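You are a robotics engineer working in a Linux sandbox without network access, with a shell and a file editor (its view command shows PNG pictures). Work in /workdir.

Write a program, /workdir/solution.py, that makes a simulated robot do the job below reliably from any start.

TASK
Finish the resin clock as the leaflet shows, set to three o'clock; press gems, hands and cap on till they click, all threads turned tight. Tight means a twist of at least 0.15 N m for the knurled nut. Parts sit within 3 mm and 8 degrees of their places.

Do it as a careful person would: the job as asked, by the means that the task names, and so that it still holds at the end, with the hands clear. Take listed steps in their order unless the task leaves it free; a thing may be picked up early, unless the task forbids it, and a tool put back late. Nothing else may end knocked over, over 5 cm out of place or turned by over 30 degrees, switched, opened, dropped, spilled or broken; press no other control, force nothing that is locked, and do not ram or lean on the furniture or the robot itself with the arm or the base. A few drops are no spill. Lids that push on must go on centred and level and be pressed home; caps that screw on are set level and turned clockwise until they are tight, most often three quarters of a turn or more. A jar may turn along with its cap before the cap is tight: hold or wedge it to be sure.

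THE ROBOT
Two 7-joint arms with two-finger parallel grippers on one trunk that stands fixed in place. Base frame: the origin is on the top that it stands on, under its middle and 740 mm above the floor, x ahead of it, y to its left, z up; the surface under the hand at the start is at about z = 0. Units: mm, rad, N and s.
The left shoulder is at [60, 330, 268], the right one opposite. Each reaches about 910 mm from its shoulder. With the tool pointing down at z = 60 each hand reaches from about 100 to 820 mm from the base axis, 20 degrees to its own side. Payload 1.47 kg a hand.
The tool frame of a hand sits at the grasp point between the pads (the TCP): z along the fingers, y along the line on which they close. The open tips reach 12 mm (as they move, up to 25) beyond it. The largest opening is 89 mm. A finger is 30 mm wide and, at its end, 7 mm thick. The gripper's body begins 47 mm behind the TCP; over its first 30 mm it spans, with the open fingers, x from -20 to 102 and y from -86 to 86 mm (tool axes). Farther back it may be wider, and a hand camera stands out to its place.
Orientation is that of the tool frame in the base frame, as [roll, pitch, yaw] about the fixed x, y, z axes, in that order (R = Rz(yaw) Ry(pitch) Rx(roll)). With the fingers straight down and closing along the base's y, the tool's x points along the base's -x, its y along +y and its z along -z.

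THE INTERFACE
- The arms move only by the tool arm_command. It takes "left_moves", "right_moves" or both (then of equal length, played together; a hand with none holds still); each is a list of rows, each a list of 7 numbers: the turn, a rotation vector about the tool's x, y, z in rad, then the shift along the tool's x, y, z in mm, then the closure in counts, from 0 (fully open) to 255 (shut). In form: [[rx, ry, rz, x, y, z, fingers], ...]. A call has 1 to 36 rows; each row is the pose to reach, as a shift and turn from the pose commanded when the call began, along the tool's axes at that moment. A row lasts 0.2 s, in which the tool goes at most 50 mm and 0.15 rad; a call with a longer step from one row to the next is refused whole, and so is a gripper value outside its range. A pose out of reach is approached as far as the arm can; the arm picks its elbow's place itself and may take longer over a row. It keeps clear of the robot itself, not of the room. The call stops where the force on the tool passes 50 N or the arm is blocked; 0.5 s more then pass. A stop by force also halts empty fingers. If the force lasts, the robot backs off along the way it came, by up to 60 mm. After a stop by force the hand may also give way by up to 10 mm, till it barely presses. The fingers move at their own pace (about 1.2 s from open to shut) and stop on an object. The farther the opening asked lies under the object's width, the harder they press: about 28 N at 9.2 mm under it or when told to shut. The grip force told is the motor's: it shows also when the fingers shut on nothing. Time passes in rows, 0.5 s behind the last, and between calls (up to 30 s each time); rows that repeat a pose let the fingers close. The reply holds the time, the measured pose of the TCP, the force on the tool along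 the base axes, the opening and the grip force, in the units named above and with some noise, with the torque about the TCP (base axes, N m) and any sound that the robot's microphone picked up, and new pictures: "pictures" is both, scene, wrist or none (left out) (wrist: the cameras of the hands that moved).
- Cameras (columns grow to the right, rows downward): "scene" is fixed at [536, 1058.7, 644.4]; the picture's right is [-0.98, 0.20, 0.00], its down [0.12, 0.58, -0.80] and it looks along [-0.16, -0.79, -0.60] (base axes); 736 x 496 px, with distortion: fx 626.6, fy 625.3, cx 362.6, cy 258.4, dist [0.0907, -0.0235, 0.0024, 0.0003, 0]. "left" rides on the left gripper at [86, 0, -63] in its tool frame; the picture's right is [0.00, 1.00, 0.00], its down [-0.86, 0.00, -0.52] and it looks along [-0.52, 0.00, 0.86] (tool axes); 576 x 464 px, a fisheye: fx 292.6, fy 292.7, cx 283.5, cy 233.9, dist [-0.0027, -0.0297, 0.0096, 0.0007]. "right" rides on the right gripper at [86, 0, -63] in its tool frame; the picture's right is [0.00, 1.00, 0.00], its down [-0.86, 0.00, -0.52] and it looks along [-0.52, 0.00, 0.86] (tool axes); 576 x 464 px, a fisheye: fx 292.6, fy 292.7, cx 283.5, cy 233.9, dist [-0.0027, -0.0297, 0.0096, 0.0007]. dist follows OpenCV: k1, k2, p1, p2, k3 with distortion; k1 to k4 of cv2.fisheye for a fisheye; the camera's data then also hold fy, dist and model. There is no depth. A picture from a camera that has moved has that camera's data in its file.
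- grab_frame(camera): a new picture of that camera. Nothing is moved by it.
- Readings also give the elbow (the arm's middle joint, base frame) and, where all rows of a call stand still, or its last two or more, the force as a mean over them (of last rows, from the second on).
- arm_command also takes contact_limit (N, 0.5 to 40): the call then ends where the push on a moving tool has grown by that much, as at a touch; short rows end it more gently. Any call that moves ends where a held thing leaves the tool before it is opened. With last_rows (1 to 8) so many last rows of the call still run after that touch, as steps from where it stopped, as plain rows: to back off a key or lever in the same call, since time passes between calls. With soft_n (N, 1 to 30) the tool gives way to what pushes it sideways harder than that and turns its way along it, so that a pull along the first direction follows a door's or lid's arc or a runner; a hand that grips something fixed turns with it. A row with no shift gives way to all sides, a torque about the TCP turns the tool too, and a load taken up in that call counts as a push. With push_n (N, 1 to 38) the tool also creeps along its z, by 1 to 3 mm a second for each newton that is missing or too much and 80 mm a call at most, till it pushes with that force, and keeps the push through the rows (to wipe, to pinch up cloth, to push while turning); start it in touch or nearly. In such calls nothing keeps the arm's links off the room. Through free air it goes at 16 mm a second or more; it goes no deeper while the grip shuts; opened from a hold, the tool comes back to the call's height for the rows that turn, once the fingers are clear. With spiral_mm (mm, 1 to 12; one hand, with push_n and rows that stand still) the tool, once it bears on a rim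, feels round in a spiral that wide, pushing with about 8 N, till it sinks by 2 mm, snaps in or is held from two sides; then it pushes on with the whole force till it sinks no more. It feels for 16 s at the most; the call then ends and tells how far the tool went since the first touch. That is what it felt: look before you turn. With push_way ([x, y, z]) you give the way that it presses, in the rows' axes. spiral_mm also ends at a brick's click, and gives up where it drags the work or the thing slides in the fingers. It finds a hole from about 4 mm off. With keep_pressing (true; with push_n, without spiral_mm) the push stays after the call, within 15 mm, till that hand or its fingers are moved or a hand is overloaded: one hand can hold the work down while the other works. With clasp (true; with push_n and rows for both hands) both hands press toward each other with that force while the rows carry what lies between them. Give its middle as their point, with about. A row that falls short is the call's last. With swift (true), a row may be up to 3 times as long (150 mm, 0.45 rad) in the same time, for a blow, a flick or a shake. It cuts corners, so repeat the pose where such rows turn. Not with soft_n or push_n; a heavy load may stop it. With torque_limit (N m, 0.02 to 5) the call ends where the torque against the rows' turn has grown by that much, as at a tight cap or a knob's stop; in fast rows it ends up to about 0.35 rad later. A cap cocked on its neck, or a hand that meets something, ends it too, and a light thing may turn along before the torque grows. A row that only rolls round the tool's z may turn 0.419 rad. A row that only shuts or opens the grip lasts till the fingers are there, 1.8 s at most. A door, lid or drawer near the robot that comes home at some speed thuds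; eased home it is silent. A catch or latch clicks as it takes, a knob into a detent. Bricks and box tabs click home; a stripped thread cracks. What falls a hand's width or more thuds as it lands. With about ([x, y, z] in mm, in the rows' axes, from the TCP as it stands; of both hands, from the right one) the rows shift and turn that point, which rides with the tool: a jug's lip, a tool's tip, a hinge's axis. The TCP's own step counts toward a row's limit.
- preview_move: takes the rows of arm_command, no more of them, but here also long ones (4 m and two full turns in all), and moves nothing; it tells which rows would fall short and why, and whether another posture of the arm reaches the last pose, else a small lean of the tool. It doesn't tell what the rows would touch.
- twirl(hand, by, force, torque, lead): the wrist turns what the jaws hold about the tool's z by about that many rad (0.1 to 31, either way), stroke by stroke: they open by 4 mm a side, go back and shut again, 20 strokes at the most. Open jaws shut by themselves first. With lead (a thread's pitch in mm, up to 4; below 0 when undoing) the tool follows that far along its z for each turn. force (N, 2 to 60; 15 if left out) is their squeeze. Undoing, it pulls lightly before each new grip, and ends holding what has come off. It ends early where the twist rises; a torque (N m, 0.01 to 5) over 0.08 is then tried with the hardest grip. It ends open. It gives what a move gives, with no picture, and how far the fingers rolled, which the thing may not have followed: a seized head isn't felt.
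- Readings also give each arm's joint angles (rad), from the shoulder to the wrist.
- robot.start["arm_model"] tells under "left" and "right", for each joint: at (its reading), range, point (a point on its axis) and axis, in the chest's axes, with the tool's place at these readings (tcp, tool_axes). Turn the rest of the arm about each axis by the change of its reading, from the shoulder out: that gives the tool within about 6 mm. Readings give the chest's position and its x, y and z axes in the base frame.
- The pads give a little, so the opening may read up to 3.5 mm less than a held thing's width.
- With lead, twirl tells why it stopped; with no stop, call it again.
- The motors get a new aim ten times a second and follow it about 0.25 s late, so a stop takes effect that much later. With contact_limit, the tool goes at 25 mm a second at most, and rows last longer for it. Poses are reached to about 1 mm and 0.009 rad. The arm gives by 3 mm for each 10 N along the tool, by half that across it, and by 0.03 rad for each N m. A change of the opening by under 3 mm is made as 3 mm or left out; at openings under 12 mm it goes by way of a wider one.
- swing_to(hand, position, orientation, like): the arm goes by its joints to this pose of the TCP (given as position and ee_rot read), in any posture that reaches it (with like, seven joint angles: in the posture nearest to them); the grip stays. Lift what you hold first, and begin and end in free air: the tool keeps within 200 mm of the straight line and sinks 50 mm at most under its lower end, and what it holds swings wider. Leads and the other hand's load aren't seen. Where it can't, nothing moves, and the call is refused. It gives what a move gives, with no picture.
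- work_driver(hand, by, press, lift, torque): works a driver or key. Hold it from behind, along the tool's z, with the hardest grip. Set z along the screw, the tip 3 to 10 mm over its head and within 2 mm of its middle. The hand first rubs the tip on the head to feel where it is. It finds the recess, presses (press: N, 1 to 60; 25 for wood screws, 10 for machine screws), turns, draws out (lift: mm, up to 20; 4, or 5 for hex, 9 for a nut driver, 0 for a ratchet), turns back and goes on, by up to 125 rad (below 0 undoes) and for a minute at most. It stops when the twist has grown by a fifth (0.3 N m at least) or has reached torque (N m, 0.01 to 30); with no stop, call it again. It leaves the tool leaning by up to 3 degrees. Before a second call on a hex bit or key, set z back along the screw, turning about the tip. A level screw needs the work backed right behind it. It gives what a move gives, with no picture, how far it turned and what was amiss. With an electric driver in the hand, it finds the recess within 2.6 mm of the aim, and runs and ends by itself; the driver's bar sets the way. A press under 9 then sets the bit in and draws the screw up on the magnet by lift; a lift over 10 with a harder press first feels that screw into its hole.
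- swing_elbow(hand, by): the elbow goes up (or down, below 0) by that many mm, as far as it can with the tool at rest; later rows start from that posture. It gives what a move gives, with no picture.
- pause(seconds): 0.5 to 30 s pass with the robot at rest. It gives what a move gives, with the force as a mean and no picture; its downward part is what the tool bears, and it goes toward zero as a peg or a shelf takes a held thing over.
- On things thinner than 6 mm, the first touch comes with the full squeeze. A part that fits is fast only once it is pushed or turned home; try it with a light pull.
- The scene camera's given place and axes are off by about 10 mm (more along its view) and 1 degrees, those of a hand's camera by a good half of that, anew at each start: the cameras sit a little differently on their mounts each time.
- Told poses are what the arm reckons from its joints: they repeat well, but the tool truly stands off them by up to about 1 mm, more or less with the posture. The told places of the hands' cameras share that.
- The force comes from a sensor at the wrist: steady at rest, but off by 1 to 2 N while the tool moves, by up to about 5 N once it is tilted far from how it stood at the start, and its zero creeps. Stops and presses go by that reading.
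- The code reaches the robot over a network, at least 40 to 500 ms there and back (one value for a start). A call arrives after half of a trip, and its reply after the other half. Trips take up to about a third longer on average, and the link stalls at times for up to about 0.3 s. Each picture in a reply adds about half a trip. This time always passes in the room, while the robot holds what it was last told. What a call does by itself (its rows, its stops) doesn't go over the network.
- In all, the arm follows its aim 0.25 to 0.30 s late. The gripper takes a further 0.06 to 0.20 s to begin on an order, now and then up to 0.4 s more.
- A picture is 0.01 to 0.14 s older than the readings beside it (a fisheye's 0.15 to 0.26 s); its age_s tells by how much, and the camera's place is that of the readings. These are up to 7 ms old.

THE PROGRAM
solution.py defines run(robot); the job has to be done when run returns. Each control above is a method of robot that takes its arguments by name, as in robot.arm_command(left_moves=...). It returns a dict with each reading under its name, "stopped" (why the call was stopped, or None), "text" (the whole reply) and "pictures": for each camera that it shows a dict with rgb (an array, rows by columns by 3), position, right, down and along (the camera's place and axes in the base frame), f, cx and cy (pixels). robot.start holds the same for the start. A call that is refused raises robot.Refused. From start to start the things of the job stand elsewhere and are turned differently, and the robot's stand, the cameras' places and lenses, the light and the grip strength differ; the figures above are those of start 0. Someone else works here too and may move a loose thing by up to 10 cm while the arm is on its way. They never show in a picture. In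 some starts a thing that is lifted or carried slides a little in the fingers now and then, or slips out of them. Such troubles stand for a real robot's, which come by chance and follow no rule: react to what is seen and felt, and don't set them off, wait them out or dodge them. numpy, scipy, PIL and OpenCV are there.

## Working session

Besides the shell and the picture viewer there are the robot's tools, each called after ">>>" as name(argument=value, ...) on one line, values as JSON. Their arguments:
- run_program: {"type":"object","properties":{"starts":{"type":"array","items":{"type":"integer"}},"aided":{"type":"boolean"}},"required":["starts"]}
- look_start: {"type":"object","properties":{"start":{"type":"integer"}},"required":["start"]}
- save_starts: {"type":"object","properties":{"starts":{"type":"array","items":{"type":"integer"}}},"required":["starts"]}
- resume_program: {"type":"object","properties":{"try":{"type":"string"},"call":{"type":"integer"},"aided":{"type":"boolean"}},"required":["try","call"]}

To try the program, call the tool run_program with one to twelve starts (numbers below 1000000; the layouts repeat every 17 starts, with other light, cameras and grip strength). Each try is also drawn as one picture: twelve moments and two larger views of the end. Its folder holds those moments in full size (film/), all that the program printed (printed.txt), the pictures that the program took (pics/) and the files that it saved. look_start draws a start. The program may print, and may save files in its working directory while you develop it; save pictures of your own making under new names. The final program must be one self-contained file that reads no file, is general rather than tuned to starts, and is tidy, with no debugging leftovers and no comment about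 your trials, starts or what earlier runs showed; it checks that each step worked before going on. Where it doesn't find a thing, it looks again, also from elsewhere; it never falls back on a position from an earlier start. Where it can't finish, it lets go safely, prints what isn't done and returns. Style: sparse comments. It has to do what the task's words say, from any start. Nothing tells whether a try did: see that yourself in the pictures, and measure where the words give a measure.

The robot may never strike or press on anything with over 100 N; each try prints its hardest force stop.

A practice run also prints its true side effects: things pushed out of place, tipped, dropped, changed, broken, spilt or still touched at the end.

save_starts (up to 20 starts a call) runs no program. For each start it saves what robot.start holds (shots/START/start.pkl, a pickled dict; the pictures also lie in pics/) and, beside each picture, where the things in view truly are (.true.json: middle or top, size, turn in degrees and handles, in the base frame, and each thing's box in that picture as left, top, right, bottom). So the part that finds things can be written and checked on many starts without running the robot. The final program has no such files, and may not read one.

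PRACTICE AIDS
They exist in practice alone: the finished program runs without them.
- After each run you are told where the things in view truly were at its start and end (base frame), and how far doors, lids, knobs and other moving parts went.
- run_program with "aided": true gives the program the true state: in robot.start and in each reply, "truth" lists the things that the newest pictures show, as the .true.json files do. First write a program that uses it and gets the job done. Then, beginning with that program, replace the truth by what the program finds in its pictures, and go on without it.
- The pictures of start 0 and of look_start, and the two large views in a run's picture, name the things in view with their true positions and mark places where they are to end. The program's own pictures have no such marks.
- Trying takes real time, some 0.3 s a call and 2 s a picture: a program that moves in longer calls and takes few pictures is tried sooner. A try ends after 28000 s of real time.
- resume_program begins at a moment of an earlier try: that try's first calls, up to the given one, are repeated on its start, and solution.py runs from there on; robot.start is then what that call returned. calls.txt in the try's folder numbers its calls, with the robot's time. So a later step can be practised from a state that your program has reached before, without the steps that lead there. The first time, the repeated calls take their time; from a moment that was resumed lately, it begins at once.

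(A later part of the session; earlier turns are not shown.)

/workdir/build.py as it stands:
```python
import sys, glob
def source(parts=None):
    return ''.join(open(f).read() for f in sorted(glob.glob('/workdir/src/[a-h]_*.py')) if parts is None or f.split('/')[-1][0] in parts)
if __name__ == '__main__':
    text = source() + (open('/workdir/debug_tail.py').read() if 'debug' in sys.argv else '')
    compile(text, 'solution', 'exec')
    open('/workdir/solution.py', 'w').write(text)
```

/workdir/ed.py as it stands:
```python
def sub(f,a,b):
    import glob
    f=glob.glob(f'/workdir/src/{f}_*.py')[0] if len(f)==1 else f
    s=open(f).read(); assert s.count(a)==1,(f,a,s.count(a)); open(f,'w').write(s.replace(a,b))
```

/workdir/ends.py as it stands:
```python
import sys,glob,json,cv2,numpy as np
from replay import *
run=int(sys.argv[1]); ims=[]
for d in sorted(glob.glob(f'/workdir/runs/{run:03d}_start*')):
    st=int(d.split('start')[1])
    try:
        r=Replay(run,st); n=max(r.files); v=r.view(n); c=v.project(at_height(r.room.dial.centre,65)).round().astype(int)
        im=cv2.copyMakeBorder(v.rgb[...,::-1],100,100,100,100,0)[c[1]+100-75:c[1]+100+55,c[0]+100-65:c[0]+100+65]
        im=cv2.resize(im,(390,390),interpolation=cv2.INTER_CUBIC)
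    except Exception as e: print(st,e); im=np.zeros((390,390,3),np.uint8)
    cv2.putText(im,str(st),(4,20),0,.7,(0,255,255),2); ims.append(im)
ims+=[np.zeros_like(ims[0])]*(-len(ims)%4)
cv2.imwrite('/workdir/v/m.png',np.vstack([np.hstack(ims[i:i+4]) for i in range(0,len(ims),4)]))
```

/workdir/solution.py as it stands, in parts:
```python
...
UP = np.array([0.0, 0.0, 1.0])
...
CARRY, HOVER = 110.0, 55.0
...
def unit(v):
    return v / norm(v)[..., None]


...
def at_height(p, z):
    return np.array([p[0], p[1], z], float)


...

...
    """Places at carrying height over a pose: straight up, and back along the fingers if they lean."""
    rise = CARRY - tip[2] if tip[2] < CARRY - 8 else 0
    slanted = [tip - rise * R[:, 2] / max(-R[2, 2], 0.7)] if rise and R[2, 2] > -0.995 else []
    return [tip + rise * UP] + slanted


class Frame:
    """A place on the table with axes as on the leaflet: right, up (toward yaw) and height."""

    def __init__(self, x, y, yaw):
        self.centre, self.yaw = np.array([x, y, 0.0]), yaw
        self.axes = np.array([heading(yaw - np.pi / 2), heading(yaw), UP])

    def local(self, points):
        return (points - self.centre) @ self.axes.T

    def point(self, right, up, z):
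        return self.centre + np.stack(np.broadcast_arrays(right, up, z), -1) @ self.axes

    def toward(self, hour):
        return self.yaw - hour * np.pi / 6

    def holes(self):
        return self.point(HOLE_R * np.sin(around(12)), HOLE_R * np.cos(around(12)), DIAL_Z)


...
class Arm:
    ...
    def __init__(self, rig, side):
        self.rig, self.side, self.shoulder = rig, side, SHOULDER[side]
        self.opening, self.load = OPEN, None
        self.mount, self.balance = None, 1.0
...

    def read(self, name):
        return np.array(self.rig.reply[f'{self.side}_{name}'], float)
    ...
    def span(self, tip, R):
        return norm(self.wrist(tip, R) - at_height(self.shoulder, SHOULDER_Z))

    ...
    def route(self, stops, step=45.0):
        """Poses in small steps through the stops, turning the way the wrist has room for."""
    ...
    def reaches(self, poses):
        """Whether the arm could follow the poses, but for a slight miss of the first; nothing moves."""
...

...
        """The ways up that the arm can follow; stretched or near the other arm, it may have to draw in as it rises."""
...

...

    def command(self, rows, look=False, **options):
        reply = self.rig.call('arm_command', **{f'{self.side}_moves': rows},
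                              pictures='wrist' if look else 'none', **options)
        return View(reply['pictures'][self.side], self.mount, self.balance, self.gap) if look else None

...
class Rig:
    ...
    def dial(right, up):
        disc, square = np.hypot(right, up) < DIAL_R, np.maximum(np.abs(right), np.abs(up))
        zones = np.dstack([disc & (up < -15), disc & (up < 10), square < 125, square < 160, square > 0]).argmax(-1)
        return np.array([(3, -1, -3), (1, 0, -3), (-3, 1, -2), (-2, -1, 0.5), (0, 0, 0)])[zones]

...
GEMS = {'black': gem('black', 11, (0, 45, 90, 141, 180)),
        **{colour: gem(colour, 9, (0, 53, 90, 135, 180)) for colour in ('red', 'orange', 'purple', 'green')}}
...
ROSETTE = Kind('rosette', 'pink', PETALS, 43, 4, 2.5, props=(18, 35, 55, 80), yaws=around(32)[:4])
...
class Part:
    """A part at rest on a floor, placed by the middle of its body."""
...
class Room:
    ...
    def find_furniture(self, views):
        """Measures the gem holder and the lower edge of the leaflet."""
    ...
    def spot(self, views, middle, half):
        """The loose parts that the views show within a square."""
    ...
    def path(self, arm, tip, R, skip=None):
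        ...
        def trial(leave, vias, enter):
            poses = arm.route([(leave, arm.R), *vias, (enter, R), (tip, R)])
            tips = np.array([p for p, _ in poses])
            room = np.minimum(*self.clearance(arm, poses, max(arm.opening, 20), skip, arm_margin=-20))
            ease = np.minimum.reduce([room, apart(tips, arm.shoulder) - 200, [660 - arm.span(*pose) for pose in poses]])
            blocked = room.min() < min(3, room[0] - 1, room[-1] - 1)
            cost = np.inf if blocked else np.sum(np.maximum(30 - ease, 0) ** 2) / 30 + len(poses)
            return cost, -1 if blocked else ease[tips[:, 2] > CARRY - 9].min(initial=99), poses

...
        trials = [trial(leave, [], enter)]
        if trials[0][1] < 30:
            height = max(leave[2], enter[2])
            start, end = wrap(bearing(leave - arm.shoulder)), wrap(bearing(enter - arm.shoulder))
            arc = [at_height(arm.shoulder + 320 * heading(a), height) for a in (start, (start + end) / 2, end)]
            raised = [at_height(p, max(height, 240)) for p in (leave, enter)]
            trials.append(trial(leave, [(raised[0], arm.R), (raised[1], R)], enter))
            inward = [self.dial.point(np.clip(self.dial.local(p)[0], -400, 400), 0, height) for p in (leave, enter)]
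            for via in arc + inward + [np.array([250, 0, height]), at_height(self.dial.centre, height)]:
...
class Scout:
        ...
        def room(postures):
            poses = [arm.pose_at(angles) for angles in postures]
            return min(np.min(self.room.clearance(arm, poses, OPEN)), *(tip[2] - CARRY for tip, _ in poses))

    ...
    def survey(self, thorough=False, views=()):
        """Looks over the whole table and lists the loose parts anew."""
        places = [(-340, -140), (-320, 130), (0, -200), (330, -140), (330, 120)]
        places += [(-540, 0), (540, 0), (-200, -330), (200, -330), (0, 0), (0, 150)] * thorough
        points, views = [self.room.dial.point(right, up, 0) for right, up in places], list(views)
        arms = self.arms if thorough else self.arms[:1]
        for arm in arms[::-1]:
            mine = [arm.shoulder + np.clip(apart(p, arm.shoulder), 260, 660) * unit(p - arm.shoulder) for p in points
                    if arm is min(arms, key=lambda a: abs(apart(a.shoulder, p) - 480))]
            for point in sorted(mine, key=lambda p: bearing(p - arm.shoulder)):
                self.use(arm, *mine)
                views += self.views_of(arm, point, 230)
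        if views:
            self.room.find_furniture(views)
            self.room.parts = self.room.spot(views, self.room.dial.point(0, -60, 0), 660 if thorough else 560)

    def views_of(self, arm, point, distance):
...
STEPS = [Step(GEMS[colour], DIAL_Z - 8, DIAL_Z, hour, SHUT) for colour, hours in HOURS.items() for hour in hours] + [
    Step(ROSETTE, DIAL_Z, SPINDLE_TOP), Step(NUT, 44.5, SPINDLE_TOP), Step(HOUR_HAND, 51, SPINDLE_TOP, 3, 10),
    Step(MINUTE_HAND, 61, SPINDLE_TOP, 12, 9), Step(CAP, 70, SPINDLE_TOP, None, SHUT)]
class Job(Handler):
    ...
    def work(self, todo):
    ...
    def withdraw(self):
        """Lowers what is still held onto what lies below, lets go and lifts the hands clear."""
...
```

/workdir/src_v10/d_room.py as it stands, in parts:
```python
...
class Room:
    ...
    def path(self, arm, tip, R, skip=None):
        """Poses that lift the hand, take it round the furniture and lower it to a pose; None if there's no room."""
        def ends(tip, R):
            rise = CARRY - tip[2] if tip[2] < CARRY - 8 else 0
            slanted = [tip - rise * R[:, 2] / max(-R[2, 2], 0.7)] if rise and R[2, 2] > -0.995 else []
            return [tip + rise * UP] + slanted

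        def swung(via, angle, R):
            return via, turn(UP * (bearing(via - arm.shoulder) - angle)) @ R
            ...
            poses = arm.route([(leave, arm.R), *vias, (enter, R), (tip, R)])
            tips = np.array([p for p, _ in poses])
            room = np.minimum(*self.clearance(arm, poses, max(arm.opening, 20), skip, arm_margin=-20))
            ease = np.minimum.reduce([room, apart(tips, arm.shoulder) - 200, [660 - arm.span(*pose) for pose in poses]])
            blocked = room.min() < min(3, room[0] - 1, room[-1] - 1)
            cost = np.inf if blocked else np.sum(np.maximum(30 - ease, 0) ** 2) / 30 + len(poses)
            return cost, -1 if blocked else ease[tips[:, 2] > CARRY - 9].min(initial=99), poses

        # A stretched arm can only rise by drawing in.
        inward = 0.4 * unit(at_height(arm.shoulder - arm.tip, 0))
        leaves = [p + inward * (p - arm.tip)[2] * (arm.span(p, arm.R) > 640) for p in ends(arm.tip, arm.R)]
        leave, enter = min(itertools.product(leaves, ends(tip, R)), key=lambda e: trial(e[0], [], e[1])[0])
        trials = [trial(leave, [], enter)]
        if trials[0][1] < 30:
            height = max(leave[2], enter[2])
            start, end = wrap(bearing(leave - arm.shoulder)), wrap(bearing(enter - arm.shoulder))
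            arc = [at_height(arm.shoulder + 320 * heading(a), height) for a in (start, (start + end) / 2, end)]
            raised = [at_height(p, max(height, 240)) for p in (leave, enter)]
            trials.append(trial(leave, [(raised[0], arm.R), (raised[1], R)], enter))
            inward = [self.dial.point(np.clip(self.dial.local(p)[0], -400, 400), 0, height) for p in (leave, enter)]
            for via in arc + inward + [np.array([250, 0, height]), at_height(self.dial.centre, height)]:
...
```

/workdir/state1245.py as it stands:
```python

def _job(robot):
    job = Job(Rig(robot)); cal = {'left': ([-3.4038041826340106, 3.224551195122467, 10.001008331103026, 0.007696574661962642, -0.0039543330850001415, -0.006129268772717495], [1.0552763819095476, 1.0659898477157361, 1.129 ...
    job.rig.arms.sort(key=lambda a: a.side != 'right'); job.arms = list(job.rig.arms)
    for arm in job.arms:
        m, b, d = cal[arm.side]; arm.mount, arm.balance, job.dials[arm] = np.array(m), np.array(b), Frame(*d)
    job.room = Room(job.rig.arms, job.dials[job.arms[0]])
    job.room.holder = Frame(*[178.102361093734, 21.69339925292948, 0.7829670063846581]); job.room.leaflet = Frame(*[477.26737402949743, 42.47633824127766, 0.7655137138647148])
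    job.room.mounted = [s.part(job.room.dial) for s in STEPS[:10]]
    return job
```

>>> resume_program(try="069_start1245", call=714, aided=true)

```text
start 1245: the program ran to its end; ended at 1300 s after 21 calls; force stops 0; side effects: none; picture: runs/070_start1245/film.png
truly, at the start (base frame, mm): pink rosette middle [557.0, -257.0, 4.0], turned 118.0 degrees; red gem middle [84.0, -31.0, 11.0], turned -152.0 degrees; red gem middle [257.0, 90.0, 11.0], turned -46.0 degrees; black gem middle [453.0, 7.0, 11.0], turned -26.0 degrees; orange gem middle [133.0, 160.0, 11.0], turned 79.0 degrees; orange gem middle [299.0, -10.0, 9.0], turned 45.0 degrees; black gem middle [280.0, 126.0, 11.0], turned 99.0 degrees; green gem middle [138.0, -109.0, 11.0], turned -140.0 degrees; green gem middle [95.0, 203.0, 11.0], turned -127.0 degrees; black gem middle [238.0, -258.0, 11.0], turned -140.0 degrees; purple gem middle [59.0, -78.0, 11.0], turned -143.0 degrees; purple gem middle [41.0, 134.0, 11.0], turned 32.0 degrees; black gem middle [336.0, 57.0, 11.0], turned 1.0 degrees; knurled nut middle [549.0, -336.0, 5.0], turned 21.0 degrees; hour hand middle [644.0, -261.0, 5.0], turned 134.0 degrees; minute hand middle [569.0, -161.0, 5.0], turned -45.0 degrees
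truly, at the end (base frame, mm): pink rosette middle [557.0, -257.0, 4.0], turned 118.0 degrees; red gem middle [467.0, -125.0, 35.0], turned 132.0 degrees; red gem middle [467.0, -174.0, 35.0], turned 163.0 degrees; black gem middle [443.0, -82.0, 35.0], turned -177.0 degrees; orange gem middle [349.0, -240.0, 35.0], turned -99.0 degrees; orange gem middle [399.0, -240.0, 35.0], turned 3.0 degrees; black gem middle [309.0, -80.0, 35.0], turned -37.0 degrees; green gem middle [138.0, -109.0, 11.0], turned -140.0 degrees; green gem middle [95.0, 203.0, 11.0], turned -127.0 degrees; black gem middle [441.0, -216.0, 35.0], turned -139.0 degrees; purple gem middle [401.0, -57.0, 35.0], turned -84.0 degrees; purple gem middle [352.0, -56.0, 35.0], turned -103.0 degrees; black gem middle [307.0, -215.0, 35.0], turned -150.0 degrees; knurled nut middle [549.0, -336.0, 5.0], turned 21.0 degrees; hour hand middle [644.0, -261.0, 5.0], turned 134.0 degrees; minute hand middle [569.0, -161.0, 5.0], turned -45.0 degrees
right [112.2 197.   64. ] 158 [-0.  -0.3 -0. ] q [ 0.6  0.5  0.8  2.1 -0.1  0.7  1.8] elbow [ 178.  -203.1  509.9] [  95.5 -191.2  529.3] wrist [168.1  93.  320.5] span 440
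left [335.8 280.4 289.9] 170 [-0.  0. -0.] q [-0.1 -0.7  0.2  2.4  0.1  1.5 -0.1] elbow [-89.1 303.  524.1] [-91.8 357.  523. ] wrist [260.6 294.3 561.7] span 357
room (array([52.8]), array([56.7]))
still every row is in reach
up right hand would fall short: row 2, 3 (row 2: the arm would meet the other arm; short by 13.0 mm and 0.0 rad; no clear posture reaches the last pose from here; it does wi
down every row is in reach
back every row is in reach
flat 0 every row is in reach
rise 0 every row is in reach
flat 45 every row is in reach
rise 45 every row is in reach
flat 90 right hand would fall short: row 2, 3 (row 2: the arm would meet the robot's body; short by 3.0 mm and 0.0 rad; no clear posture reaches the last pose from here; it does 
rise 90 right hand would fall short: row 2, 3 (row 2: the arm would meet the other arm; short by 16.0 mm and 0.0 rad; no clear posture reaches the last pose from here; it does wi
flat 135 right hand would fall short: row 2, 3 (row 2: the arm would meet the other arm; short by 13.0 mm and 0.0 rad; no clear posture reaches the last pose from here)
rise 135 right hand would fall short: row 1, 2, 3 (row 1: the arm would meet the other arm; short by 4.0 mm and 0.0 rad; no clear posture reaches the last pose from here; it does 
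flat 180 right hand would fall short: row 3 (row 3: the arm would meet the other arm; short by 16.0 mm and 0.0 rad; no clear posture reaches the last pose from here; it does with 
rise 180 right hand would fall short: row 2, 3 (row 2: the arm would meet the other arm; short by 19.0 mm and 0.0 rad; no clear posture reaches the last pose from here; it does wi
flat 225 every row is in reach
rise 225 every row is in reach
flat 270 every row is in reach
rise 270 every row is in reach
flat 315 every row is in reach
rise 315 every row is in reach
after up [ 0.   0.7 20.2] ['right hand out of reach, approached as far as the arm can: row 1 (row 1: the arm would meet the other arm; short by 20.0 mm and 0.0 rad)']
events  calls 1 1172s
```

```bash
cd /workdir; [ -d src_v10 ] || cp -r src src_v10; python3 - <<'E'
from ed import sub
sub('d', """        def ends(tip, R):
            rise = CARRY - tip[2] if tip[2] < CARRY - 8 else 0
            slanted = [tip - rise * R[:, 2] / max(-R[2, 2], 0.7)] if rise and R[2, 2] > -0.995 else []
            return [tip + rise * UP] + slanted

""", "")
sub('d', """        # A stretched arm can only rise by drawing in.
        inward = 0.4 * unit(at_height(arm.shoulder - arm.tip, 0))
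        leaves = [p + inward * (p - arm.tip)[2] * (arm.span(p, arm.R) > 640) for p in ends(arm.tip, arm.R)]
        leave, enter = min(itertools.product(leaves, ends(tip, R)), key=lambda e: trial(e[0], [], e[1])[0])
""", """        leave, enter = min(itertools.product(arm.exits(), ways_up(tip, R)), key=lambda e: trial(e[0], [], e[1])[0])
""")
sub('a', """class Frame:
""", """def ways_up(tip, R):
    \"\"\"Places at carrying height over a pose: straight up, and back along the fingers if they lean.\"\"\"
    rise = CARRY - tip[2] if tip[2] < CARRY - 8 else 0
    slanted = [tip - rise * R[:, 2] / max(-R[2, 2], 0.7)] if rise and R[2, 2] > -0.995 else []
    return [tip + rise * UP] + slanted


class Frame:
""")
sub('a', """        self.mount, self.balance = None, 1.0

    def read""", """        self.mount, self.balance = None, 1.0
        self.ways, self.ways_from = [], None

    def read""")
sub('a', """    def command(self, rows""", """    def exits(self):
        \"\"\"The ways up that the arm can follow; stretched or near the other arm, it may have to draw in as it rises.\"\"\"
        def open_ones(ways):
            return [way for way in ways if not rise or self.reaches([(tip, R), *self.route([(way, R)], 15)])]

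        if self.ways_from is not self.rig.reply:
            tip, R = self.tip, self.R
            plain = ways_up(tip, R)
            rise, inward = plain[0][2] - tip[2], unit(at_height(self.shoulder - tip, 0))
            self.ways = open_ones(plain) or open_ones(plain[0] + slope * rise * inward for slope in (0.4, 1)) or plain
            self.ways_from = self.rig.reply
        return self.ways

    def command(self, rows""")
sub('e', """        self.room.find_furniture(views)
        self.room.parts = self.room.spot(views, self.room.dial.point(0, -60, 0), 660 if thorough else 560)
""", """        if views:
            self.room.find_furniture(views)
            self.room.parts = self.room.spot(views, self.room.dial.point(0, -60, 0), 660 if thorough else 560)
""")
E
cat > exp_stuck.py <<'E'

def _run(robot):
    job = _job(robot); arm = job.arms[0]
    print('exits', arm.exits(), 'from', arm.tip)
    job.room.parts = [Part(GEMS['green'], 95, 203, 0, 0, 0), Part(GEMS['green'], 138, -109, 0, 0, 0), Part(ROSETTE, 557, -257, 0, 0, 0)]
    job.room.parts[0].match, job.room.parts[1].match = 1.0, 0.9
    job.start = lambda: None
    job.work(list(STEPS[10:12]))
    job.withdraw()
E
python3 build.py debug; cat state1245.py exp_stuck.py >> solution.py
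```

```text
(no output)
```

>>> resume_program(try="069_start1245", call=714, aided=true)

```text
start 1245: the program ran to its end; ended at 1457 s after 123 calls; force stops 0; side effects: none; picture: runs/071_start1245/film.png
truly, at the start (base frame, mm): pink rosette middle [557.0, -257.0, 4.0], turned 118.0 degrees; red gem middle [84.0, -31.0, 11.0], turned -152.0 degrees; red gem middle [257.0, 90.0, 11.0], turned -46.0 degrees; black gem middle [453.0, 7.0, 11.0], turned -26.0 degrees; orange gem middle [133.0, 160.0, 11.0], turned 79.0 degrees; orange gem middle [299.0, -10.0, 9.0], turned 45.0 degrees; black gem middle [280.0, 126.0, 11.0], turned 99.0 degrees; green gem middle [138.0, -109.0, 11.0], turned -140.0 degrees; green gem middle [95.0, 203.0, 11.0], turned -127.0 degrees; black gem middle [238.0, -258.0, 11.0], turned -140.0 degrees; purple gem middle [59.0, -78.0, 11.0], turned -143.0 degrees; purple gem middle [41.0, 134.0, 11.0], turned 32.0 degrees; black gem middle [336.0, 57.0, 11.0], turned 1.0 degrees; knurled nut middle [549.0, -336.0, 5.0], turned 21.0 degrees; hour hand middle [644.0, -261.0, 5.0], turned 134.0 degrees; minute hand middle [569.0, -161.0, 5.0], turned -45.0 degrees
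truly, at the end (base frame, mm): pink rosette middle [557.0, -257.0, 4.0], turned 118.0 degrees; red gem middle [467.0, -125.0, 35.0], turned 132.0 degrees; red gem middle [466.0, -174.0, 35.0], turned 163.0 degrees; black gem middle [443.0, -82.0, 35.0], turned -178.0 degrees; orange gem middle [349.0, -239.0, 35.0], turned -99.0 degrees; orange gem middle [398.0, -240.0, 35.0], turned 2.0 degrees; black gem middle [309.0, -80.0, 35.0], turned -38.0 degrees; green gem middle [284.0, -122.0, 35.0], turned 85.0 degrees; green gem middle [283.0, -171.0, 35.0], turned -36.0 degrees; black gem middle [441.0, -217.0, 35.0], turned -140.0 degrees; purple gem middle [401.0, -57.0, 35.0], turned -84.0 degrees; purple gem middle [352.0, -56.0, 35.0], turned -104.0 degrees; black gem middle [307.0, -214.0, 35.0], turned -150.0 degrees; knurled nut middle [549.0, -336.0, 5.0], turned 21.0 degrees; hour hand middle [644.0, -261.0, 5.0], turned 134.0 degrees; minute hand middle [569.0, -161.0, 5.0], turned -45.0 degrees
exits [array([125.1, 191.6, 110. ])] from [112.2 197.   64. ]
events  calls 77 160s
```

```bash
cd /workdir; python3 build.py; awk 'length>125' solution.py | wc -l; grep -c "[^_]open(\|truth\|_say\|_S\[" solution.py; tail -4 solution.py; cp solution.py solution_v11.py
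```

```text
0
0
        job.work(todo)
    except Exception as trouble:
        print(f'Stopped: {trouble}. Not done: {", ".join(step.name for step in todo)}.')
    job.withdraw()
```

>>> run_program(starts=[1262,1219,1221,1222,1223,1225,1227,1229,1230,1231,1233,1279])

```text
start 1262: the program ran to its end; ended at 2043 s after 1160 calls; force stops 0; side effects: none; picture: runs/072_start1262/film.png
truly, at the start (base frame, mm): pink rosette middle [557.0, -257.0, 4.0], turned 118.0 degrees; red gem middle [84.0, -31.0, 11.0], turned -152.0 degrees; red gem middle [257.0, 90.0, 11.0], turned -46.0 degrees; black gem middle [453.0, 7.0, 11.0], turned -26.0 degrees; orange gem middle [133.0, 160.0, 11.0], turned 79.0 degrees; orange gem middle [299.0, -10.0, 9.0], turned 45.0 degrees; black gem middle [280.0, 126.0, 11.0], turned 99.0 degrees; green gem middle [138.0, -109.0, 11.0], turned -140.0 degrees; green gem middle [95.0, 203.0, 11.0], turned -127.0 degrees; black gem middle [238.0, -258.0, 11.0], turned -140.0 degrees; purple gem middle [59.0, -78.0, 11.0], turned -143.0 degrees; purple gem middle [41.0, 134.0, 11.0], turned 32.0 degrees; black gem middle [336.0, 57.0, 11.0], turned 1.0 degrees; knurled nut middle [549.0, -336.0, 5.0], turned 21.0 degrees; hour hand middle [644.0, -261.0, 5.0], turned 134.0 degrees; minute hand middle [569.0, -161.0, 5.0], turned -45.0 degrees
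truly, at the end (base frame, mm): pink rosette middle [375.0, -149.0, 36.0], turned -91.0 degrees; red gem middle [466.0, -175.0, 35.0], turned 113.0 degrees; red gem middle [467.0, -126.0, 35.0], turned 133.0 degrees; black gem middle [310.0, -79.0, 35.0], turned -3.0 degrees; orange gem middle [348.0, -239.0, 35.0], turned -87.0 degrees; orange gem middle [397.0, -241.0, 35.0], turned 108.0 degrees; black gem middle [306.0, -214.0, 35.0], turned -53.0 degrees; green gem middle [282.0, -170.0, 35.0], turned 98.0 degrees; green gem middle [284.0, -121.0, 35.0], turned -15.0 degrees; black gem middle [440.0, -217.0, 35.0], turned -7.0 degrees; purple gem middle [353.0, -56.0, 35.0], turned -55.0 degrees; purple gem middle [402.0, -57.0, 35.0], turned -120.0 degrees; black gem middle [444.0, -83.0, 35.0], turned 45.0 degrees; knurled nut middle [375.0, -148.0, 44.0], turned -163.0 degrees; hour hand middle [392.0, -165.0, 56.0], turned -45.0 degrees; minute hand middle [401.0, -123.0, 65.0], turned -46.0 degrees

start 1219: the program ran to its end; ended at 1889 s after 1192 calls; force stops 0; side effects: none; picture: runs/072_start1219/film.png
truly, at the start (base frame, mm): pink rosette middle [477.0, -366.0, 4.0], turned 74.0 degrees; red gem middle [136.0, -163.0, 11.0], turned -23.0 degrees; red gem middle [284.0, 53.0, 11.0], turned -152.0 degrees; black gem middle [234.0, -403.0, 11.0], turned 77.0 degrees; orange gem middle [186.0, 80.0, 11.0], turned -149.0 degrees; orange gem middle [27.0, -90.0, 11.0], turned 42.0 degrees; black gem middle [268.0, 156.0, 11.0], turned 146.0 degrees; green gem middle [373.0, -458.0, 11.0], turned 15.0 degrees; green gem middle [366.0, 3.0, 11.0], turned 134.0 degrees; black gem middle [177.0, -320.0, 11.0], turned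 7.0 degrees; purple gem middle [243.0, 83.0, 11.0], turned 133.0 degrees; purple gem middle [251.0, 15.0, 11.0], turned -2.0 degrees; black gem middle [315.0, -18.0, 11.0], turned -26.0 degrees; knurled nut middle [530.0, -298.0, 5.0], turned 158.0 degrees; hour hand middle [651.0, -342.0, 5.0], turned -19.0 degrees; minute hand middle [324.0, -553.0, 5.0], turned -121.0 degrees
truly, at the end (base frame, mm): pink rosette middle [375.0, -219.0, 36.0], turned -179.0 degrees; red gem middle [467.0, -193.0, 35.0], turned -173.0 degrees; red gem middle [467.0, -243.0, 35.0], turned 58.0 degrees; black gem middle [442.0, -151.0, 35.0], turned 92.0 degrees; orange gem middle [401.0, -310.0, 35.0], turned -104.0 degrees; orange gem middle [352.0, -311.0, 35.0], turned 86.0 degrees; black gem middle [443.0, -285.0, 35.0], turned -137.0 degrees; green gem middle [283.0, -195.0, 35.0], turned -150.0 degrees; green gem middle [284.0, -244.0, 35.0], turned -44.0 degrees; black gem middle [309.0, -287.0, 35.0], turned 40.0 degrees; purple gem middle [399.0, -127.0, 35.0], turned -17.0 degrees; purple gem middle [350.0, -127.0, 35.0], turned 73.0 degrees; black gem middle [308.0, -152.0, 35.0], turned 106.0 degrees; knurled nut middle [375.0, -219.0, 44.0], turned -108.0 degrees; hour hand middle [392.0, -236.0, 56.0], turned -46.0 degrees; minute hand middle [401.0, -194.0, 65.0], turned -46.0 degrees

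start 1221: the program ran to its end; ended at 1655 s after 1072 calls; force stops 0; side effects: none; picture: runs/072_start1221/film.png
truly, at the start (base frame, mm): pink rosette middle [447.0, -459.0, 4.0], turned -25.0 degrees; red gem middle [231.0, -112.0, 11.0], turned -16.0 degrees; red gem middle [102.0, -106.0, 11.0], turned 53.0 degrees; black gem middle [489.0, -59.0, 11.0], turned -179.0 degrees; orange gem middle [147.0, -19.0, 11.0], turned -131.0 degrees; orange gem middle [159.0, -135.0, 11.0], turned 107.0 degrees; black gem middle [507.0, 46.0, 11.0], turned -33.0 degrees; green gem middle [270.0, 141.0, 11.0], turned -44.0 degrees; green gem middle [476.0, -103.0, 11.0], turned 18.0 degrees; black gem middle [529.0, 124.0, 11.0], turned -128.0 degrees; purple gem middle [446.0, -16.0, 11.0], turned 11.0 degrees; purple gem middle [436.0, -82.0, 11.0], turned -121.0 degrees; black gem middle [160.0, -231.0, 11.0], turned -120.0 degrees; knurled nut middle [261.0, -478.0, 5.0], turned -56.0 degrees; hour hand middle [178.0, -553.0, 5.0], turned 97.0 degrees; minute hand middle [399.0, -634.0, 5.0], turned -20.0 degrees
truly, at the end (base frame, mm): pink rosette middle [360.0, -270.0, 36.0], turned 135.0 degrees; red gem middle [407.0, -353.0, 35.0], turned -99.0 degrees; red gem middle [442.0, -318.0, 35.0], turned 128.0 degrees; black gem middle [360.0, -365.0, 35.0], turned -74.0 degrees; orange gem middle [278.0, -317.0, 35.0], turned -60.0 degrees; orange gem middle [312.0, -352.0, 35.0], turned -74.0 degrees; black gem middle [361.0, -175.0, 35.0], turned 74.0 degrees; green gem middle [279.0, -222.0, 35.0], turned 165.0 degrees; green gem middle [314.0, -187.0, 35.0], turned 152.0 degrees; black gem middle [265.0, -269.0, 35.0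], turned -54.0 degrees; purple gem middle [409.0, -188.0, 35.0], turned -156.0 degrees; purple gem middle [443.0, -223.0, 35.0], turned -136.0 degrees; black gem middle [455.0, -271.0, 35.0], turned 68.0 degrees; knurled nut middle [360.0, -270.0, 44.0], turned 123.0 degrees; hour hand middle [361.0, -294.0, 56.0], turned -88.0 degrees; minute hand middle [396.0, -270.0, 65.0], turned -90.0 degrees

start 1222: the program ran to its end; ended at 1496 s after 914 calls; force stops 0; side effects: none; picture: runs/072_start1222/film.png
truly, at the start (base frame, mm): pink rosette middle [141.0, -152.0, 4.0], turned -44.0 degrees; red gem middle [516.0, 78.0, 11.0], turned 143.0 degrees; red gem middle [676.0, 274.0, 11.0], turned 92.0 degrees; black gem middle [359.0, 335.0, 11.0], turned 16.0 degrees; orange gem middle [542.0, 187.0, 11.0], turned -165.0 degrees; orange gem middle [196.0, 250.0, 11.0], turned 54.0 degrees; black gem middle [595.0, 196.0, 11.0], turned -51.0 degrees; green gem middle [292.0, 361.0, 11.0], turned -42.0 degrees; green gem middle [758.0, 330.0, 11.0], turned 175.0 degrees; black gem middle [720.0, 224.0, 11.0], turned 1.0 degrees; purple gem middle [613.0, 428.0, 11.0], turned -1.0 degrees; purple gem middle [643.0, 318.0, 11.0], turned 6.0 degrees; black gem middle [242.0, 404.0, 11.0], turned 136.0 degrees; knurled nut middle [239.0, -89.0, 5.0], turned 97.0 degrees; hour hand middle [173.0, -69.0, 5.0], turned -101.0 degrees; minute hand middle [92.0, 100.0, 5.0], turned 5.0 degrees
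truly, at the end (base frame, mm): pink rosette middle [348.0, 120.0, 36.0], turned 0.0 degrees; red gem middle [371.0, 28.0, 35.0], turned -7.0 degrees; red gem middle [322.0, 29.0, 35.0], turned -179.0 degrees; black gem middle [414.0, 52.0, 35.0], turned 106.0 degrees; orange gem middle [256.0, 146.0, 35.0], turned -76.0 degrees; orange gem middle [255.0, 97.0, 35.0], turned 38.0 degrees; black gem middle [279.0, 54.0, 35.0], turned 53.0 degrees; green gem middle [323.0, 212.0, 35.0], turned 78.0 degrees; green gem middle [373.0, 212.0, 35.0], turned 160.0 degrees; black gem middle [281.0, 188.0, 35.0], turned 121.0 degrees; purple gem middle [439.0, 95.0, 35.0], turned 59.0 degrees; purple gem middle [439.0, 144.0, 35.0], turned 20.0 degrees; black gem middle [415.0, 187.0, 35.0], turned 106.0 degrees; knurled nut middle [347.0, 120.0, 45.0], turned -108.0 degrees; hour hand middle [330.0, 103.0, 56.0], turned -135.0 degrees; minute hand middle [373.0, 95.0, 65.0], turned -135.0 degrees

start 1223: the program ran to its end; ended at 1647 s after 1003 calls; force stops 0; side effects: none; picture: runs/072_start1223/film.png
truly, at the start (base frame, mm): pink rosette middle [394.0, -488.0, 4.0], turned -123.0 degrees; red gem middle [256.0, 158.0, 11.0], turned 72.0 degrees; red gem middle [265.0, -115.0, 11.0], turned 176.0 degrees; black gem middle [155.0, -248.0, 11.0], turned -100.0 degrees; orange gem middle [472.0, 67.0, 11.0], turned 110.0 degrees; orange gem middle [509.0, -18.0, 11.0], turned 93.0 degrees; black gem middle [219.0, 54.0, 11.0], turned -111.0 degrees; green gem middle [113.0, -252.0, 11.0], turned -69.0 degrees; green gem middle [447.0, -47.0, 11.0], turned 62.0 degrees; black gem middle [466.0, -92.0, 11.0], turned -47.0 degrees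; purple gem middle [173.0, -22.0, 11.0], turned 24.0 degrees; purple gem middle [219.0, -91.0, 11.0], turned 57.0 degrees; black gem middle [131.0, -67.0, 11.0], turned -164.0 degrees; knurled nut middle [328.0, -519.0, 5.0], turned -10.0 degrees; hour hand middle [281.0, -684.0, 5.0], turned -145.0 degrees; minute hand middle [332.0, -587.0, 5.0], turned -93.0 degrees
truly, at the end (base frame, mm): pink rosette middle [360.0, -270.0, 36.0], turned 45.0 degrees; red gem middle [405.0, -354.0, 35.0], turned -110.0 degrees; red gem middle [441.0, -320.0, 35.0], turned 145.0 degrees; black gem middle [363.0, -175.0, 35.0], turned 124.0 degrees; orange gem middle [276.0, -315.0, 35.0], turned -71.0 degrees; orange gem middle [310.0, -351.0, 35.0], turned -29.0 degrees; black gem middle [265.0, -267.0, 35.0], turned 81.0 degrees; green gem middle [279.0, -220.0, 35.0], turned -133.0 degrees; green gem middle [315.0, -187.0, 35.0], turned -163.0 degrees; black gem middle [455.0, -273.0, 35.0], turned 168.0 degrees; purple gem middle [410.0, -189.0, 35.0], turned -173.0 degrees; purple gem middle [444.0, -225.0, 35.0], turned -139.0 degrees; black gem middle [357.0, -365.0, 35.0], turned -1.0 degrees; knurled nut middle [360.0, -270.0, 44.0], turned 170.0 degrees; hour hand middle [360.0, -294.0, 56.0], turned -89.0 degrees; minute hand middle [396.0, -270.0, 65.0], turned -90.0 degrees

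start 1225: the program ran to its end; ended at 1925 s after 983 calls; force stops 0; side effects: none; picture: runs/072_start1225/film.png
truly, at the start (base frame, mm): pink rosette middle [426.0, -507.0, 4.0], turned 118.0 degrees; red gem middle [457.0, -25.0, 11.0], turned 90.0 degrees; red gem middle [475.0, 24.0, 11.0], turned -170.0 degrees; black gem middle [283.0, 222.0, 11.0], turned 31.0 degrees; orange gem middle [99.0, -201.0, 11.0], turned -2.0 degrees; orange gem middle [66.0, -164.0, 11.0], turned 119.0 degrees; black gem middle [244.0, 109.0, 17.0], turned -90.0 degrees; green gem middle [471.0, 145.0, 11.0], turned -116.0 degrees; green gem middle [304.0, -80.0, 11.0], turned 94.0 degrees; black gem middle [106.0, 24.0, 11.0], turned -121.0 degrees; purple gem middle [424.0, 108.0, 11.0], turned 174.0 degrees; purple gem middle [480.0, 75.0, 11.0], turned 58.0 degrees; black gem middle [103.0, -105.0, 11.0], turned -104.0 degrees; knurled nut middle [226.0, -503.0, 5.0], turned -136.0 degrees; hour hand middle [393.0, -442.0, 5.0], turned 3.0 degrees; minute hand middle [198.0, -650.0, 5.0], turned -112.0 degrees
truly, at the end (base frame, mm): pink rosette middle [311.0, -220.0, 36.0], turned -89.0 degrees; red gem middle [359.0, -302.0, 35.0], turned -89.0 degrees; red gem middle [393.0, -267.0, 35.0], turned 26.0 degrees; black gem middle [216.0, -221.0, 35.0], turned 121.0 degrees; orange gem middle [229.0, -268.0, 35.0], turned 89.0 degrees; orange gem middle [264.0, -303.0, 35.0], turned 74.0 degrees; black gem middle [310.0, -125.0, 35.0], turned 135.0 degrees; green gem middle [228.0, -173.0, 35.0], turned 109.0 degrees; green gem middle [262.0, -138.0, 35.0], turned -130.0 degrees; black gem middle [406.0, -219.0, 35.0], turned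 -123.0 degrees; purple gem middle [392.0, -172.0, 35.0], turned 25.0 degrees; purple gem middle [357.0, -138.0, 35.0], turned -92.0 degrees; black gem middle [311.0, -315.0, 35.0], turned 77.0 degrees; knurled nut middle [311.0, -220.0, 44.0], turned 73.0 degrees; hour hand middle [311.0, -244.0, 56.0], turned -89.0 degrees; minute hand middle [347.0, -219.0, 65.0], turned -88.0 degrees

start 1227: the program ran to its end; ended at 1835 s after 1068 calls; force stops 0; side effects: none; picture: runs/072_start1227/film.png
truly, at the start (base frame, mm): pink rosette middle [451.0, -453.0, 4.0], turned 81.0 degrees; red gem middle [118.0, -108.0, 11.0], turned -65.0 degrees; red gem middle [194.0, -130.0, 11.0], turned -85.0 degrees; black gem middle [286.0, 267.0, 11.0], turned -66.0 degrees; orange gem middle [486.0, 119.0, 11.0], turned 90.0 degrees; orange gem middle [530.0, 154.0, 11.0], turned 27.0 degrees; black gem middle [481.0, 32.0, 11.0], turned 144.0 degrees; green gem middle [353.0, -405.0, 11.0], turned -133.0 degrees; green gem middle [450.0, 177.0, 11.0], turned -95.0 degrees; black gem middle [134.0, -159.0, 11.0], turned 65.0 degrees; purple gem middle [441.0, 124.0, 11.0], turned 58.0 degrees; purple gem middle [164.0, 11.0, 11.0], turned 90.0 degrees; black gem middle [150.0, -49.0, 11.0], turned -138.0 degrees; knurled nut middle [367.0, -485.0, 5.0], turned 160.0 degrees; hour hand middle [282.0, -354.0, 5.0], turned -65.0 degrees; minute hand middle [278.0, -551.0, 5.0], turned 129.0 degrees
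truly, at the end (base frame, mm): pink rosette middle [360.0, -170.0, 36.0], turned -136.0 degrees; red gem middle [407.0, -253.0, 35.0], turned 129.0 degrees; red gem middle [442.0, -218.0, 35.0], turned 109.0 degrees; black gem middle [265.0, -168.0, 35.0], turned 158.0 degrees; orange gem middle [277.0, -216.0, 35.0], turned -61.0 degrees; orange gem middle [312.0, -251.0, 35.0], turned 131.0 degrees; black gem middle [362.0, -75.0, 35.0], turned 64.0 degrees; green gem middle [279.0, -121.0, 35.0], turned 60.0 degrees; green gem middle [314.0, -87.0, 35.0], turned 129.0 degrees; black gem middle [359.0, -265.0, 35.0], turned -102.0 degrees; purple gem middle [409.0, -88.0, 35.0], turned -92.0 degrees; purple gem middle [443.0, -123.0, 35.0], turned 179.0 degrees; black gem middle [455.0, -171.0, 35.0], turned -124.0 degrees; knurled nut middle [360.0, -170.0, 44.0], turned -10.0 degrees; hour hand middle [361.0, -194.0, 56.0], turned -89.0 degrees; minute hand middle [396.0, -170.0, 65.0], turned -91.0 degrees

start 1229: the program ran to its end; ended at 2657 s after 1473 calls; force stops 0; side effects: none; picture: runs/072_start1229/film.png
truly, at the start (base frame, mm): pink rosette middle [352.0, -555.0, 4.0], turned -79.0 degrees; red gem middle [137.0, -26.0, 11.0], turned 105.0 degrees; red gem middle [504.0, -80.0, 11.0], turned 36.0 degrees; black gem middle [457.0, 13.0, 11.0], turned 177.0 degrees; orange gem middle [239.0, 249.0, 11.0], turned 64.0 degrees; orange gem middle [175.0, -122.0, 11.0], turned -150.0 degrees; black gem middle [404.0, 204.0, 12.0], turned -112.0 degrees; green gem middle [113.0, -108.0, 11.0], turned 3.0 degrees; green gem middle [162.0, 43.0, 11.0], turned 43.0 degrees; black gem middle [469.0, 141.0, 11.0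], turned -150.0 degrees; purple gem middle [304.0, 250.0, 11.0], turned -83.0 degrees; purple gem middle [480.0, 59.0, 11.0], turned 45.0 degrees; black gem middle [508.0, -126.0, 11.0], turned -164.0 degrees; knurled nut middle [231.0, -464.0, 5.0], turned 152.0 degrees; hour hand middle [468.0, -497.0, 5.0], turned 76.0 degrees; minute hand middle [334.0, -475.0, 5.0], turned 118.0 degrees
truly, at the end (base frame, mm): pink rosette middle [360.0, -171.0, 36.0], turned 85.0 degrees; red gem middle [405.0, -254.0, 35.0], turned -140.0 degrees; red gem middle [441.0, -220.0, 35.0], turned -115.0 degrees; black gem middle [357.0, -265.0, 35.0], turned 9.0 degrees; orange gem middle [276.0, -215.0, 35.0], turned -89.0 degrees; orange gem middle [310.0, -251.0, 35.0], turned 42.0 degrees; black gem middle [265.0, -167.0, 35.0], turned 52.0 degrees; green gem middle [315.0, -86.0, 35.0], turned -133.0 degrees; green gem middle [279.0, -120.0, 35.0], turned 147.0 degrees; black gem middle [363.0, -75.0, 35.0], turned 21.0 degrees; purple gem middle [444.0, -125.0, 35.0], turned -103.0 degrees; purple gem middle [410.0, -89.0, 35.0], turned -107.0 degrees; black gem middle [455.0, -173.0, 35.0], turned 30.0 degrees; knurled nut middle [360.0, -170.0, 44.0], turned 3.0 degrees; hour hand middle [360.0, -194.0, 56.0], turned -90.0 degrees; minute hand middle [396.0, -167.0, 65.0], turned -86.0 degrees

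start 1230: the program ran to its end; ended at 1946 s after 1110 calls; force stops 0; side effects: none; picture: runs/072_start1230/film.png
truly, at the start (base frame, mm): pink rosette middle [454.0, -386.0, 4.0], turned -63.0 degrees; red gem middle [165.0, 38.0, 11.0], turned 106.0 degrees; red gem middle [461.0, 153.0, 11.0], turned 39.0 degrees; black gem middle [204.0, 1.0, 11.0], turned 100.0 degrees; orange gem middle [204.0, 134.0, 11.0], turned -24.0 degrees; orange gem middle [199.0, -64.0, 11.0], turned -126.0 degrees; black gem middle [391.0, 253.0, 11.0], turned -78.0 degrees; green gem middle [162.0, -128.0, 11.0], turned -64.0 degrees; green gem middle [506.0, 102.0, 11.0], turned 122.0 degrees; black gem middle [442.0, 15.0, 11.0], turned 168.0 degrees; purple gem middle [458.0, 81.0, 9.0], turned -86.0 degrees; purple gem middle [574.0, 184.0, 11.0], turned -75.0 degrees; black gem middle [155.0, -19.0, 11.0], turned -166.0 degrees; knurled nut middle [163.0, -230.0, 5.0], turned -78.0 degrees; hour hand middle [348.0, -435.0, 5.0], turned 166.0 degrees; minute hand middle [260.0, -393.0, 5.0], turned 134.0 degrees
truly, at the end (base frame, mm): pink rosette middle [361.0, -169.0, 36.0], turned 90.0 degrees; red gem middle [406.0, -253.0, 35.0], turned -180.0 degrees; red gem middle [442.0, -219.0, 35.0], turned -127.0 degrees; black gem middle [455.0, -171.0, 35.0], turned -81.0 degrees; orange gem middle [277.0, -216.0, 35.0], turned -176.0 degrees; orange gem middle [311.0, -251.0, 35.0], turned 85.0 degrees; black gem middle [362.0, -75.0, 35.0], turned 146.0 degrees; green gem middle [279.0, -121.0, 35.0], turned 160.0 degrees; green gem middle [314.0, -87.0, 35.0], turned -90.0 degrees; black gem middle [265.0, -168.0, 35.0], turned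 32.0 degrees; purple gem middle [443.0, -124.0, 35.0], turned 91.0 degrees; purple gem middle [409.0, -88.0, 35.0], turned -121.0 degrees; black gem middle [359.0, -265.0, 35.0], turned -86.0 degrees; knurled nut middle [360.0, -170.0, 44.0], turned 141.0 degrees; hour hand middle [361.0, -194.0, 56.0], turned -89.0 degrees; minute hand middle [396.0, -170.0, 65.0], turned -91.0 degrees

start 1231: the program ran to its end; ended at 1723 s after 1020 calls; force stops 0; side effects: none; picture: runs/072_start1231/film.png
truly, at the start (base frame, mm): pink rosette middle [318.0, 366.0, 4.0], turned -157.0 degrees; red gem middle [360.0, 343.0, 11.0], turned -5.0 degrees; red gem middle [681.0, 268.0, 11.0], turned 131.0 degrees; black gem middle [388.0, 393.0, 11.0], turned 69.0 degrees; orange gem middle [603.0, 470.0, 17.0], turned 87.0 degrees; orange gem middle [731.0, 282.0, 11.0], turned 127.0 degrees; black gem middle [629.0, 262.0, 11.0], turned 64.0 degrees; green gem middle [331.0, 461.0, 11.0], turned 110.0 degrees; green gem middle [574.0, 244.0, 11.0], turned -80.0 degrees; black gem middle [763.0, 401.0, 11.0], turned 134.0 degrees; purple gem middle [693.0, 347.0, 11.0], turned -16.0 degrees; purple gem middle [591.0, 149.0, 11.0], turned -161.0 degrees; black gem middle [773.0, 343.0, 11.0], turned -90.0 degrees; knurled nut middle [192.0, -61.0, 5.0], turned 129.0 degrees; hour hand middle [291.0, 57.0, 5.0], turned -71.0 degrees; minute hand middle [112.0, 166.0, 5.0], turned 163.0 degrees
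truly, at the end (base frame, mm): pink rosette middle [416.0, 191.0, 36.0], turned -46.0 degrees; red gem middle [391.0, 99.0, 35.0], turned 9.0 degrees; red gem middle [440.0, 98.0, 35.0], turned -125.0 degrees; black gem middle [349.0, 125.0, 35.0], turned 157.0 degrees; orange gem middle [325.0, 168.0, 35.0], turned 176.0 degrees; orange gem middle [326.0, 217.0, 35.0], turned -114.0 degrees; black gem middle [483.0, 122.0, 35.0], turned 168.0 degrees; green gem middle [444.0, 282.0, 35.0], turned -146.0 degrees; green gem middle [395.0, 283.0, 35.0], turned 54.0 degrees; black gem middle [351.0, 259.0, 35.0], turned 118.0 degrees; purple gem middle [509.0, 213.0, 35.0], turned 103.0 degrees; purple gem middle [508.0, 164.0, 35.0], turned 63.0 degrees; black gem middle [486.0, 256.0, 35.0], turned 29.0 degrees; knurled nut middle [417.0, 191.0, 44.0], turned -89.0 degrees; hour hand middle [401.0, 173.0, 56.0], turned -134.0 degrees; minute hand middle [443.0, 165.0, 65.0], turned -135.0 degrees

start 1233: the program ran to its end; ended at 1518 s after 949 calls; force stops 0; side effects: none; picture: runs/072_start1233/film.png
truly, at the start (base frame, mm): pink rosette middle [541.0, -586.0, 4.0], turned -74.0 degrees; red gem middle [67.0, 76.0, 11.0], turned 45.0 degrees; red gem middle [297.0, 28.0, 11.0], turned 40.0 degrees; black gem middle [351.0, 5.0, 11.0], turned -42.0 degrees; orange gem middle [189.0, -271.0, 11.0], turned 35.0 degrees; orange gem middle [203.0, 101.0, 11.0], turned -45.0 degrees; black gem middle [168.0, -194.0, 11.0], turned 121.0 degrees; green gem middle [405.0, -43.0, 11.0], turned 170.0 degrees; green gem middle [264.0, 133.0, 11.0], turned -64.0 degrees; black gem middle [112.0, -135.0, 11.0], turned -139.0 degrees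; purple gem middle [164.0, -301.0, 11.0], turned -179.0 degrees; purple gem middle [269.0, -121.0, 11.0], turned -79.0 degrees; black gem middle [335.0, -37.0, 11.0], turned 145.0 degrees; knurled nut middle [577.0, -443.0, 5.0], turned 134.0 degrees; hour hand middle [302.0, -539.0, 5.0], turned 76.0 degrees; minute hand middle [566.0, -317.0, 5.0], turned 109.0 degrees
truly, at the end (base frame, mm): pink rosette middle [375.0, -219.0, 36.0], turned 90.0 degrees; red gem middle [468.0, -195.0, 35.0], turned 15.0 degrees; red gem middle [467.0, -245.0, 35.0], turned -125.0 degrees; black gem middle [443.0, -153.0, 35.0], turned 167.0 degrees; orange gem middle [399.0, -311.0, 35.0], turned -18.0 degrees; orange gem middle [350.0, -311.0, 35.0], turned 134.0 degrees; black gem middle [308.0, -285.0, 35.0], turned 164.0 degrees; green gem middle [283.0, -243.0, 35.0], turned -70.0 degrees; green gem middle [284.0, -193.0, 35.0], turned 145.0 degrees; black gem middle [309.0, -151.0, 35.0], turned 175.0 degrees; purple gem middle [401.0, -128.0, 35.0], turned -132.0 degrees; purple gem middle [352.0, -127.0, 35.0], turned -4.0 degrees; black gem middle [442.0, -287.0, 35.0], turned -141.0 degrees; knurled nut middle [376.0, -219.0, 44.0], turned -42.0 degrees; hour hand middle [393.0, -236.0, 56.0], turned -44.0 degrees; minute hand middle [403.0, -195.0, 65.0], turned -49.0 degrees

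start 1279: the program ran to its end; ended at 2406 s after 1295 calls; force stops 0; side effects: none; picture: runs/072_start1279/film.png
truly, at the start (base frame, mm): pink rosette middle [557.0, -257.0, 4.0], turned 118.0 degrees; red gem middle [257.0, 90.0, 11.0], turned -46.0 degrees; black gem middle [453.0, 7.0, 11.0], turned -26.0 degrees; orange gem middle [133.0, 160.0, 11.0], turned 79.0 degrees; orange gem middle [299.0, -10.0, 9.0], turned 45.0 degrees; black gem middle [280.0, 126.0, 11.0], turned 99.0 degrees; green gem middle [138.0, -109.0, 11.0], turned -140.0 degrees; green gem middle [95.0, 203.0, 11.0], turned -127.0 degrees; black gem middle [238.0, -258.0, 11.0], turned -140.0 degrees; purple gem middle [59.0, -78.0, 11.0], turned -143.0 degrees; purple gem middle [41.0, 134.0, 11.0], turned 32.0 degrees; black gem middle [336.0, 57.0, 11.0], turned 1.0 degrees; knurled nut middle [549.0, -336.0, 5.0], turned 21.0 degrees; hour hand middle [644.0, -261.0, 5.0], turned 134.0 degrees; minute hand middle [569.0, -161.0, 5.0], turned -45.0 degrees; spindle cap middle [567.0, -424.0, 7.0], turned -87.0 degrees
truly, at the end (base frame, mm): pink rosette middle [375.0, -149.0, 36.0], turned -90.0 degrees; red gem middle [467.0, -125.0, 35.0], turned 132.0 degrees; red gem middle [466.0, -174.0, 35.0], turned 163.0 degrees; black gem middle [309.0, -80.0, 35.0], turned 176.0 degrees; orange gem middle [398.0, -240.0, 35.0], turned 78.0 degrees; orange gem middle [349.0, -239.0, 35.0], turned -125.0 degrees; black gem middle [307.0, -214.0, 35.0], turned -52.0 degrees; green gem middle [283.0, -171.0, 35.0], turned 99.0 degrees; green gem middle [284.0, -122.0, 35.0], turned -113.0 degrees; black gem middle [441.0, -217.0, 35.0], turned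 -142.0 degrees; purple gem middle [352.0, -56.0, 35.0], turned -54.0 degrees; purple gem middle [401.0, -57.0, 35.0], turned -120.0 degrees; black gem middle [443.0, -82.0, 35.0], turned 31.0 degrees; knurled nut middle [375.0, -148.0, 44.0], turned -180.0 degrees; hour hand middle [392.0, -166.0, 56.0], turned -47.0 degrees; minute hand middle [401.0, -123.0, 65.0], turned -46.0 degrees
```

```bash
cd /workdir; cmp solution.py solution_v11.py && cmp solution.py runs/072_start1279/solution.py && echo "solution.py is the tested file"; cat runs/072_*/printed.txt | wc -c; timeout 550 python3 ends.py 72; python3 - <<'E'
import numpy as np
# true end values from the run: 12 o'clock gem, 6 o'clock gem, hour hand yaw, minute hand yaw, rosette yaw
D={1262:((444,-83),(306,-214),-45,-46,-91),1219:((442,-151),(309,-287),-46,-46,-179),1221:((455,-271),(265,-269),-88,-90,135),1222:((414,52),(281,188),-135,-135,0),1223:((455,-273),(265,-267),-89,-90,45),1225:((406,-219),(216,-221),-89,-88,-89),1227:((455,-171),(265,-168),-89,-91,-136),1229:((455,-173),(265,-167),-90,-86,85),1230:((455,-171),(265,-168),-89,-91,90),1231:((483,122),(351,259),-134,-135,-46),1233:((443,-153),(308,-285),-44,-49,90),1279:((443,-82),(307,-214),-47,-46,-90)}
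for k,(a,b,h,m,r) in D.items():
    y=np.degrees(np.arctan2(a[1]-b[1],a[0]-b[0]))-90
    print(k,'off the dial: hour %.1f minute %.1f rosette %.1f'%(h-y,m-y,(r-y+22.5)%45-22.5))
E
```

```text
solution.py is the tested file
0
1262 off the dial: hour 1.5 minute 0.5 rosette 0.5
1219 off the dial: hour -1.6 minute -1.6 rosette 0.4
1221 off the dial: hour 2.6 minute 0.6 rosette 0.6
1222 off the dial: hour 0.6 minute 0.6 rosette 0.6
1223 off the dial: hour 2.8 minute 1.8 rosette 1.8
1225 off the dial: hour 0.4 minute 1.4 rosette 0.4
1227 off the dial: hour 1.9 minute -0.1 rosette -0.1
1229 off the dial: hour 1.8 minute 5.8 rosette -3.2
1230 off the dial: hour 1.9 minute -0.1 rosette 0.9
1231 off the dial: hour 2.1 minute 1.1 rosette 0.1
1233 off the dial: hour 1.6 minute -3.4 rosette 0.6
1279 off the dial: hour -1.1 minute -0.1 rosette 0.9
```

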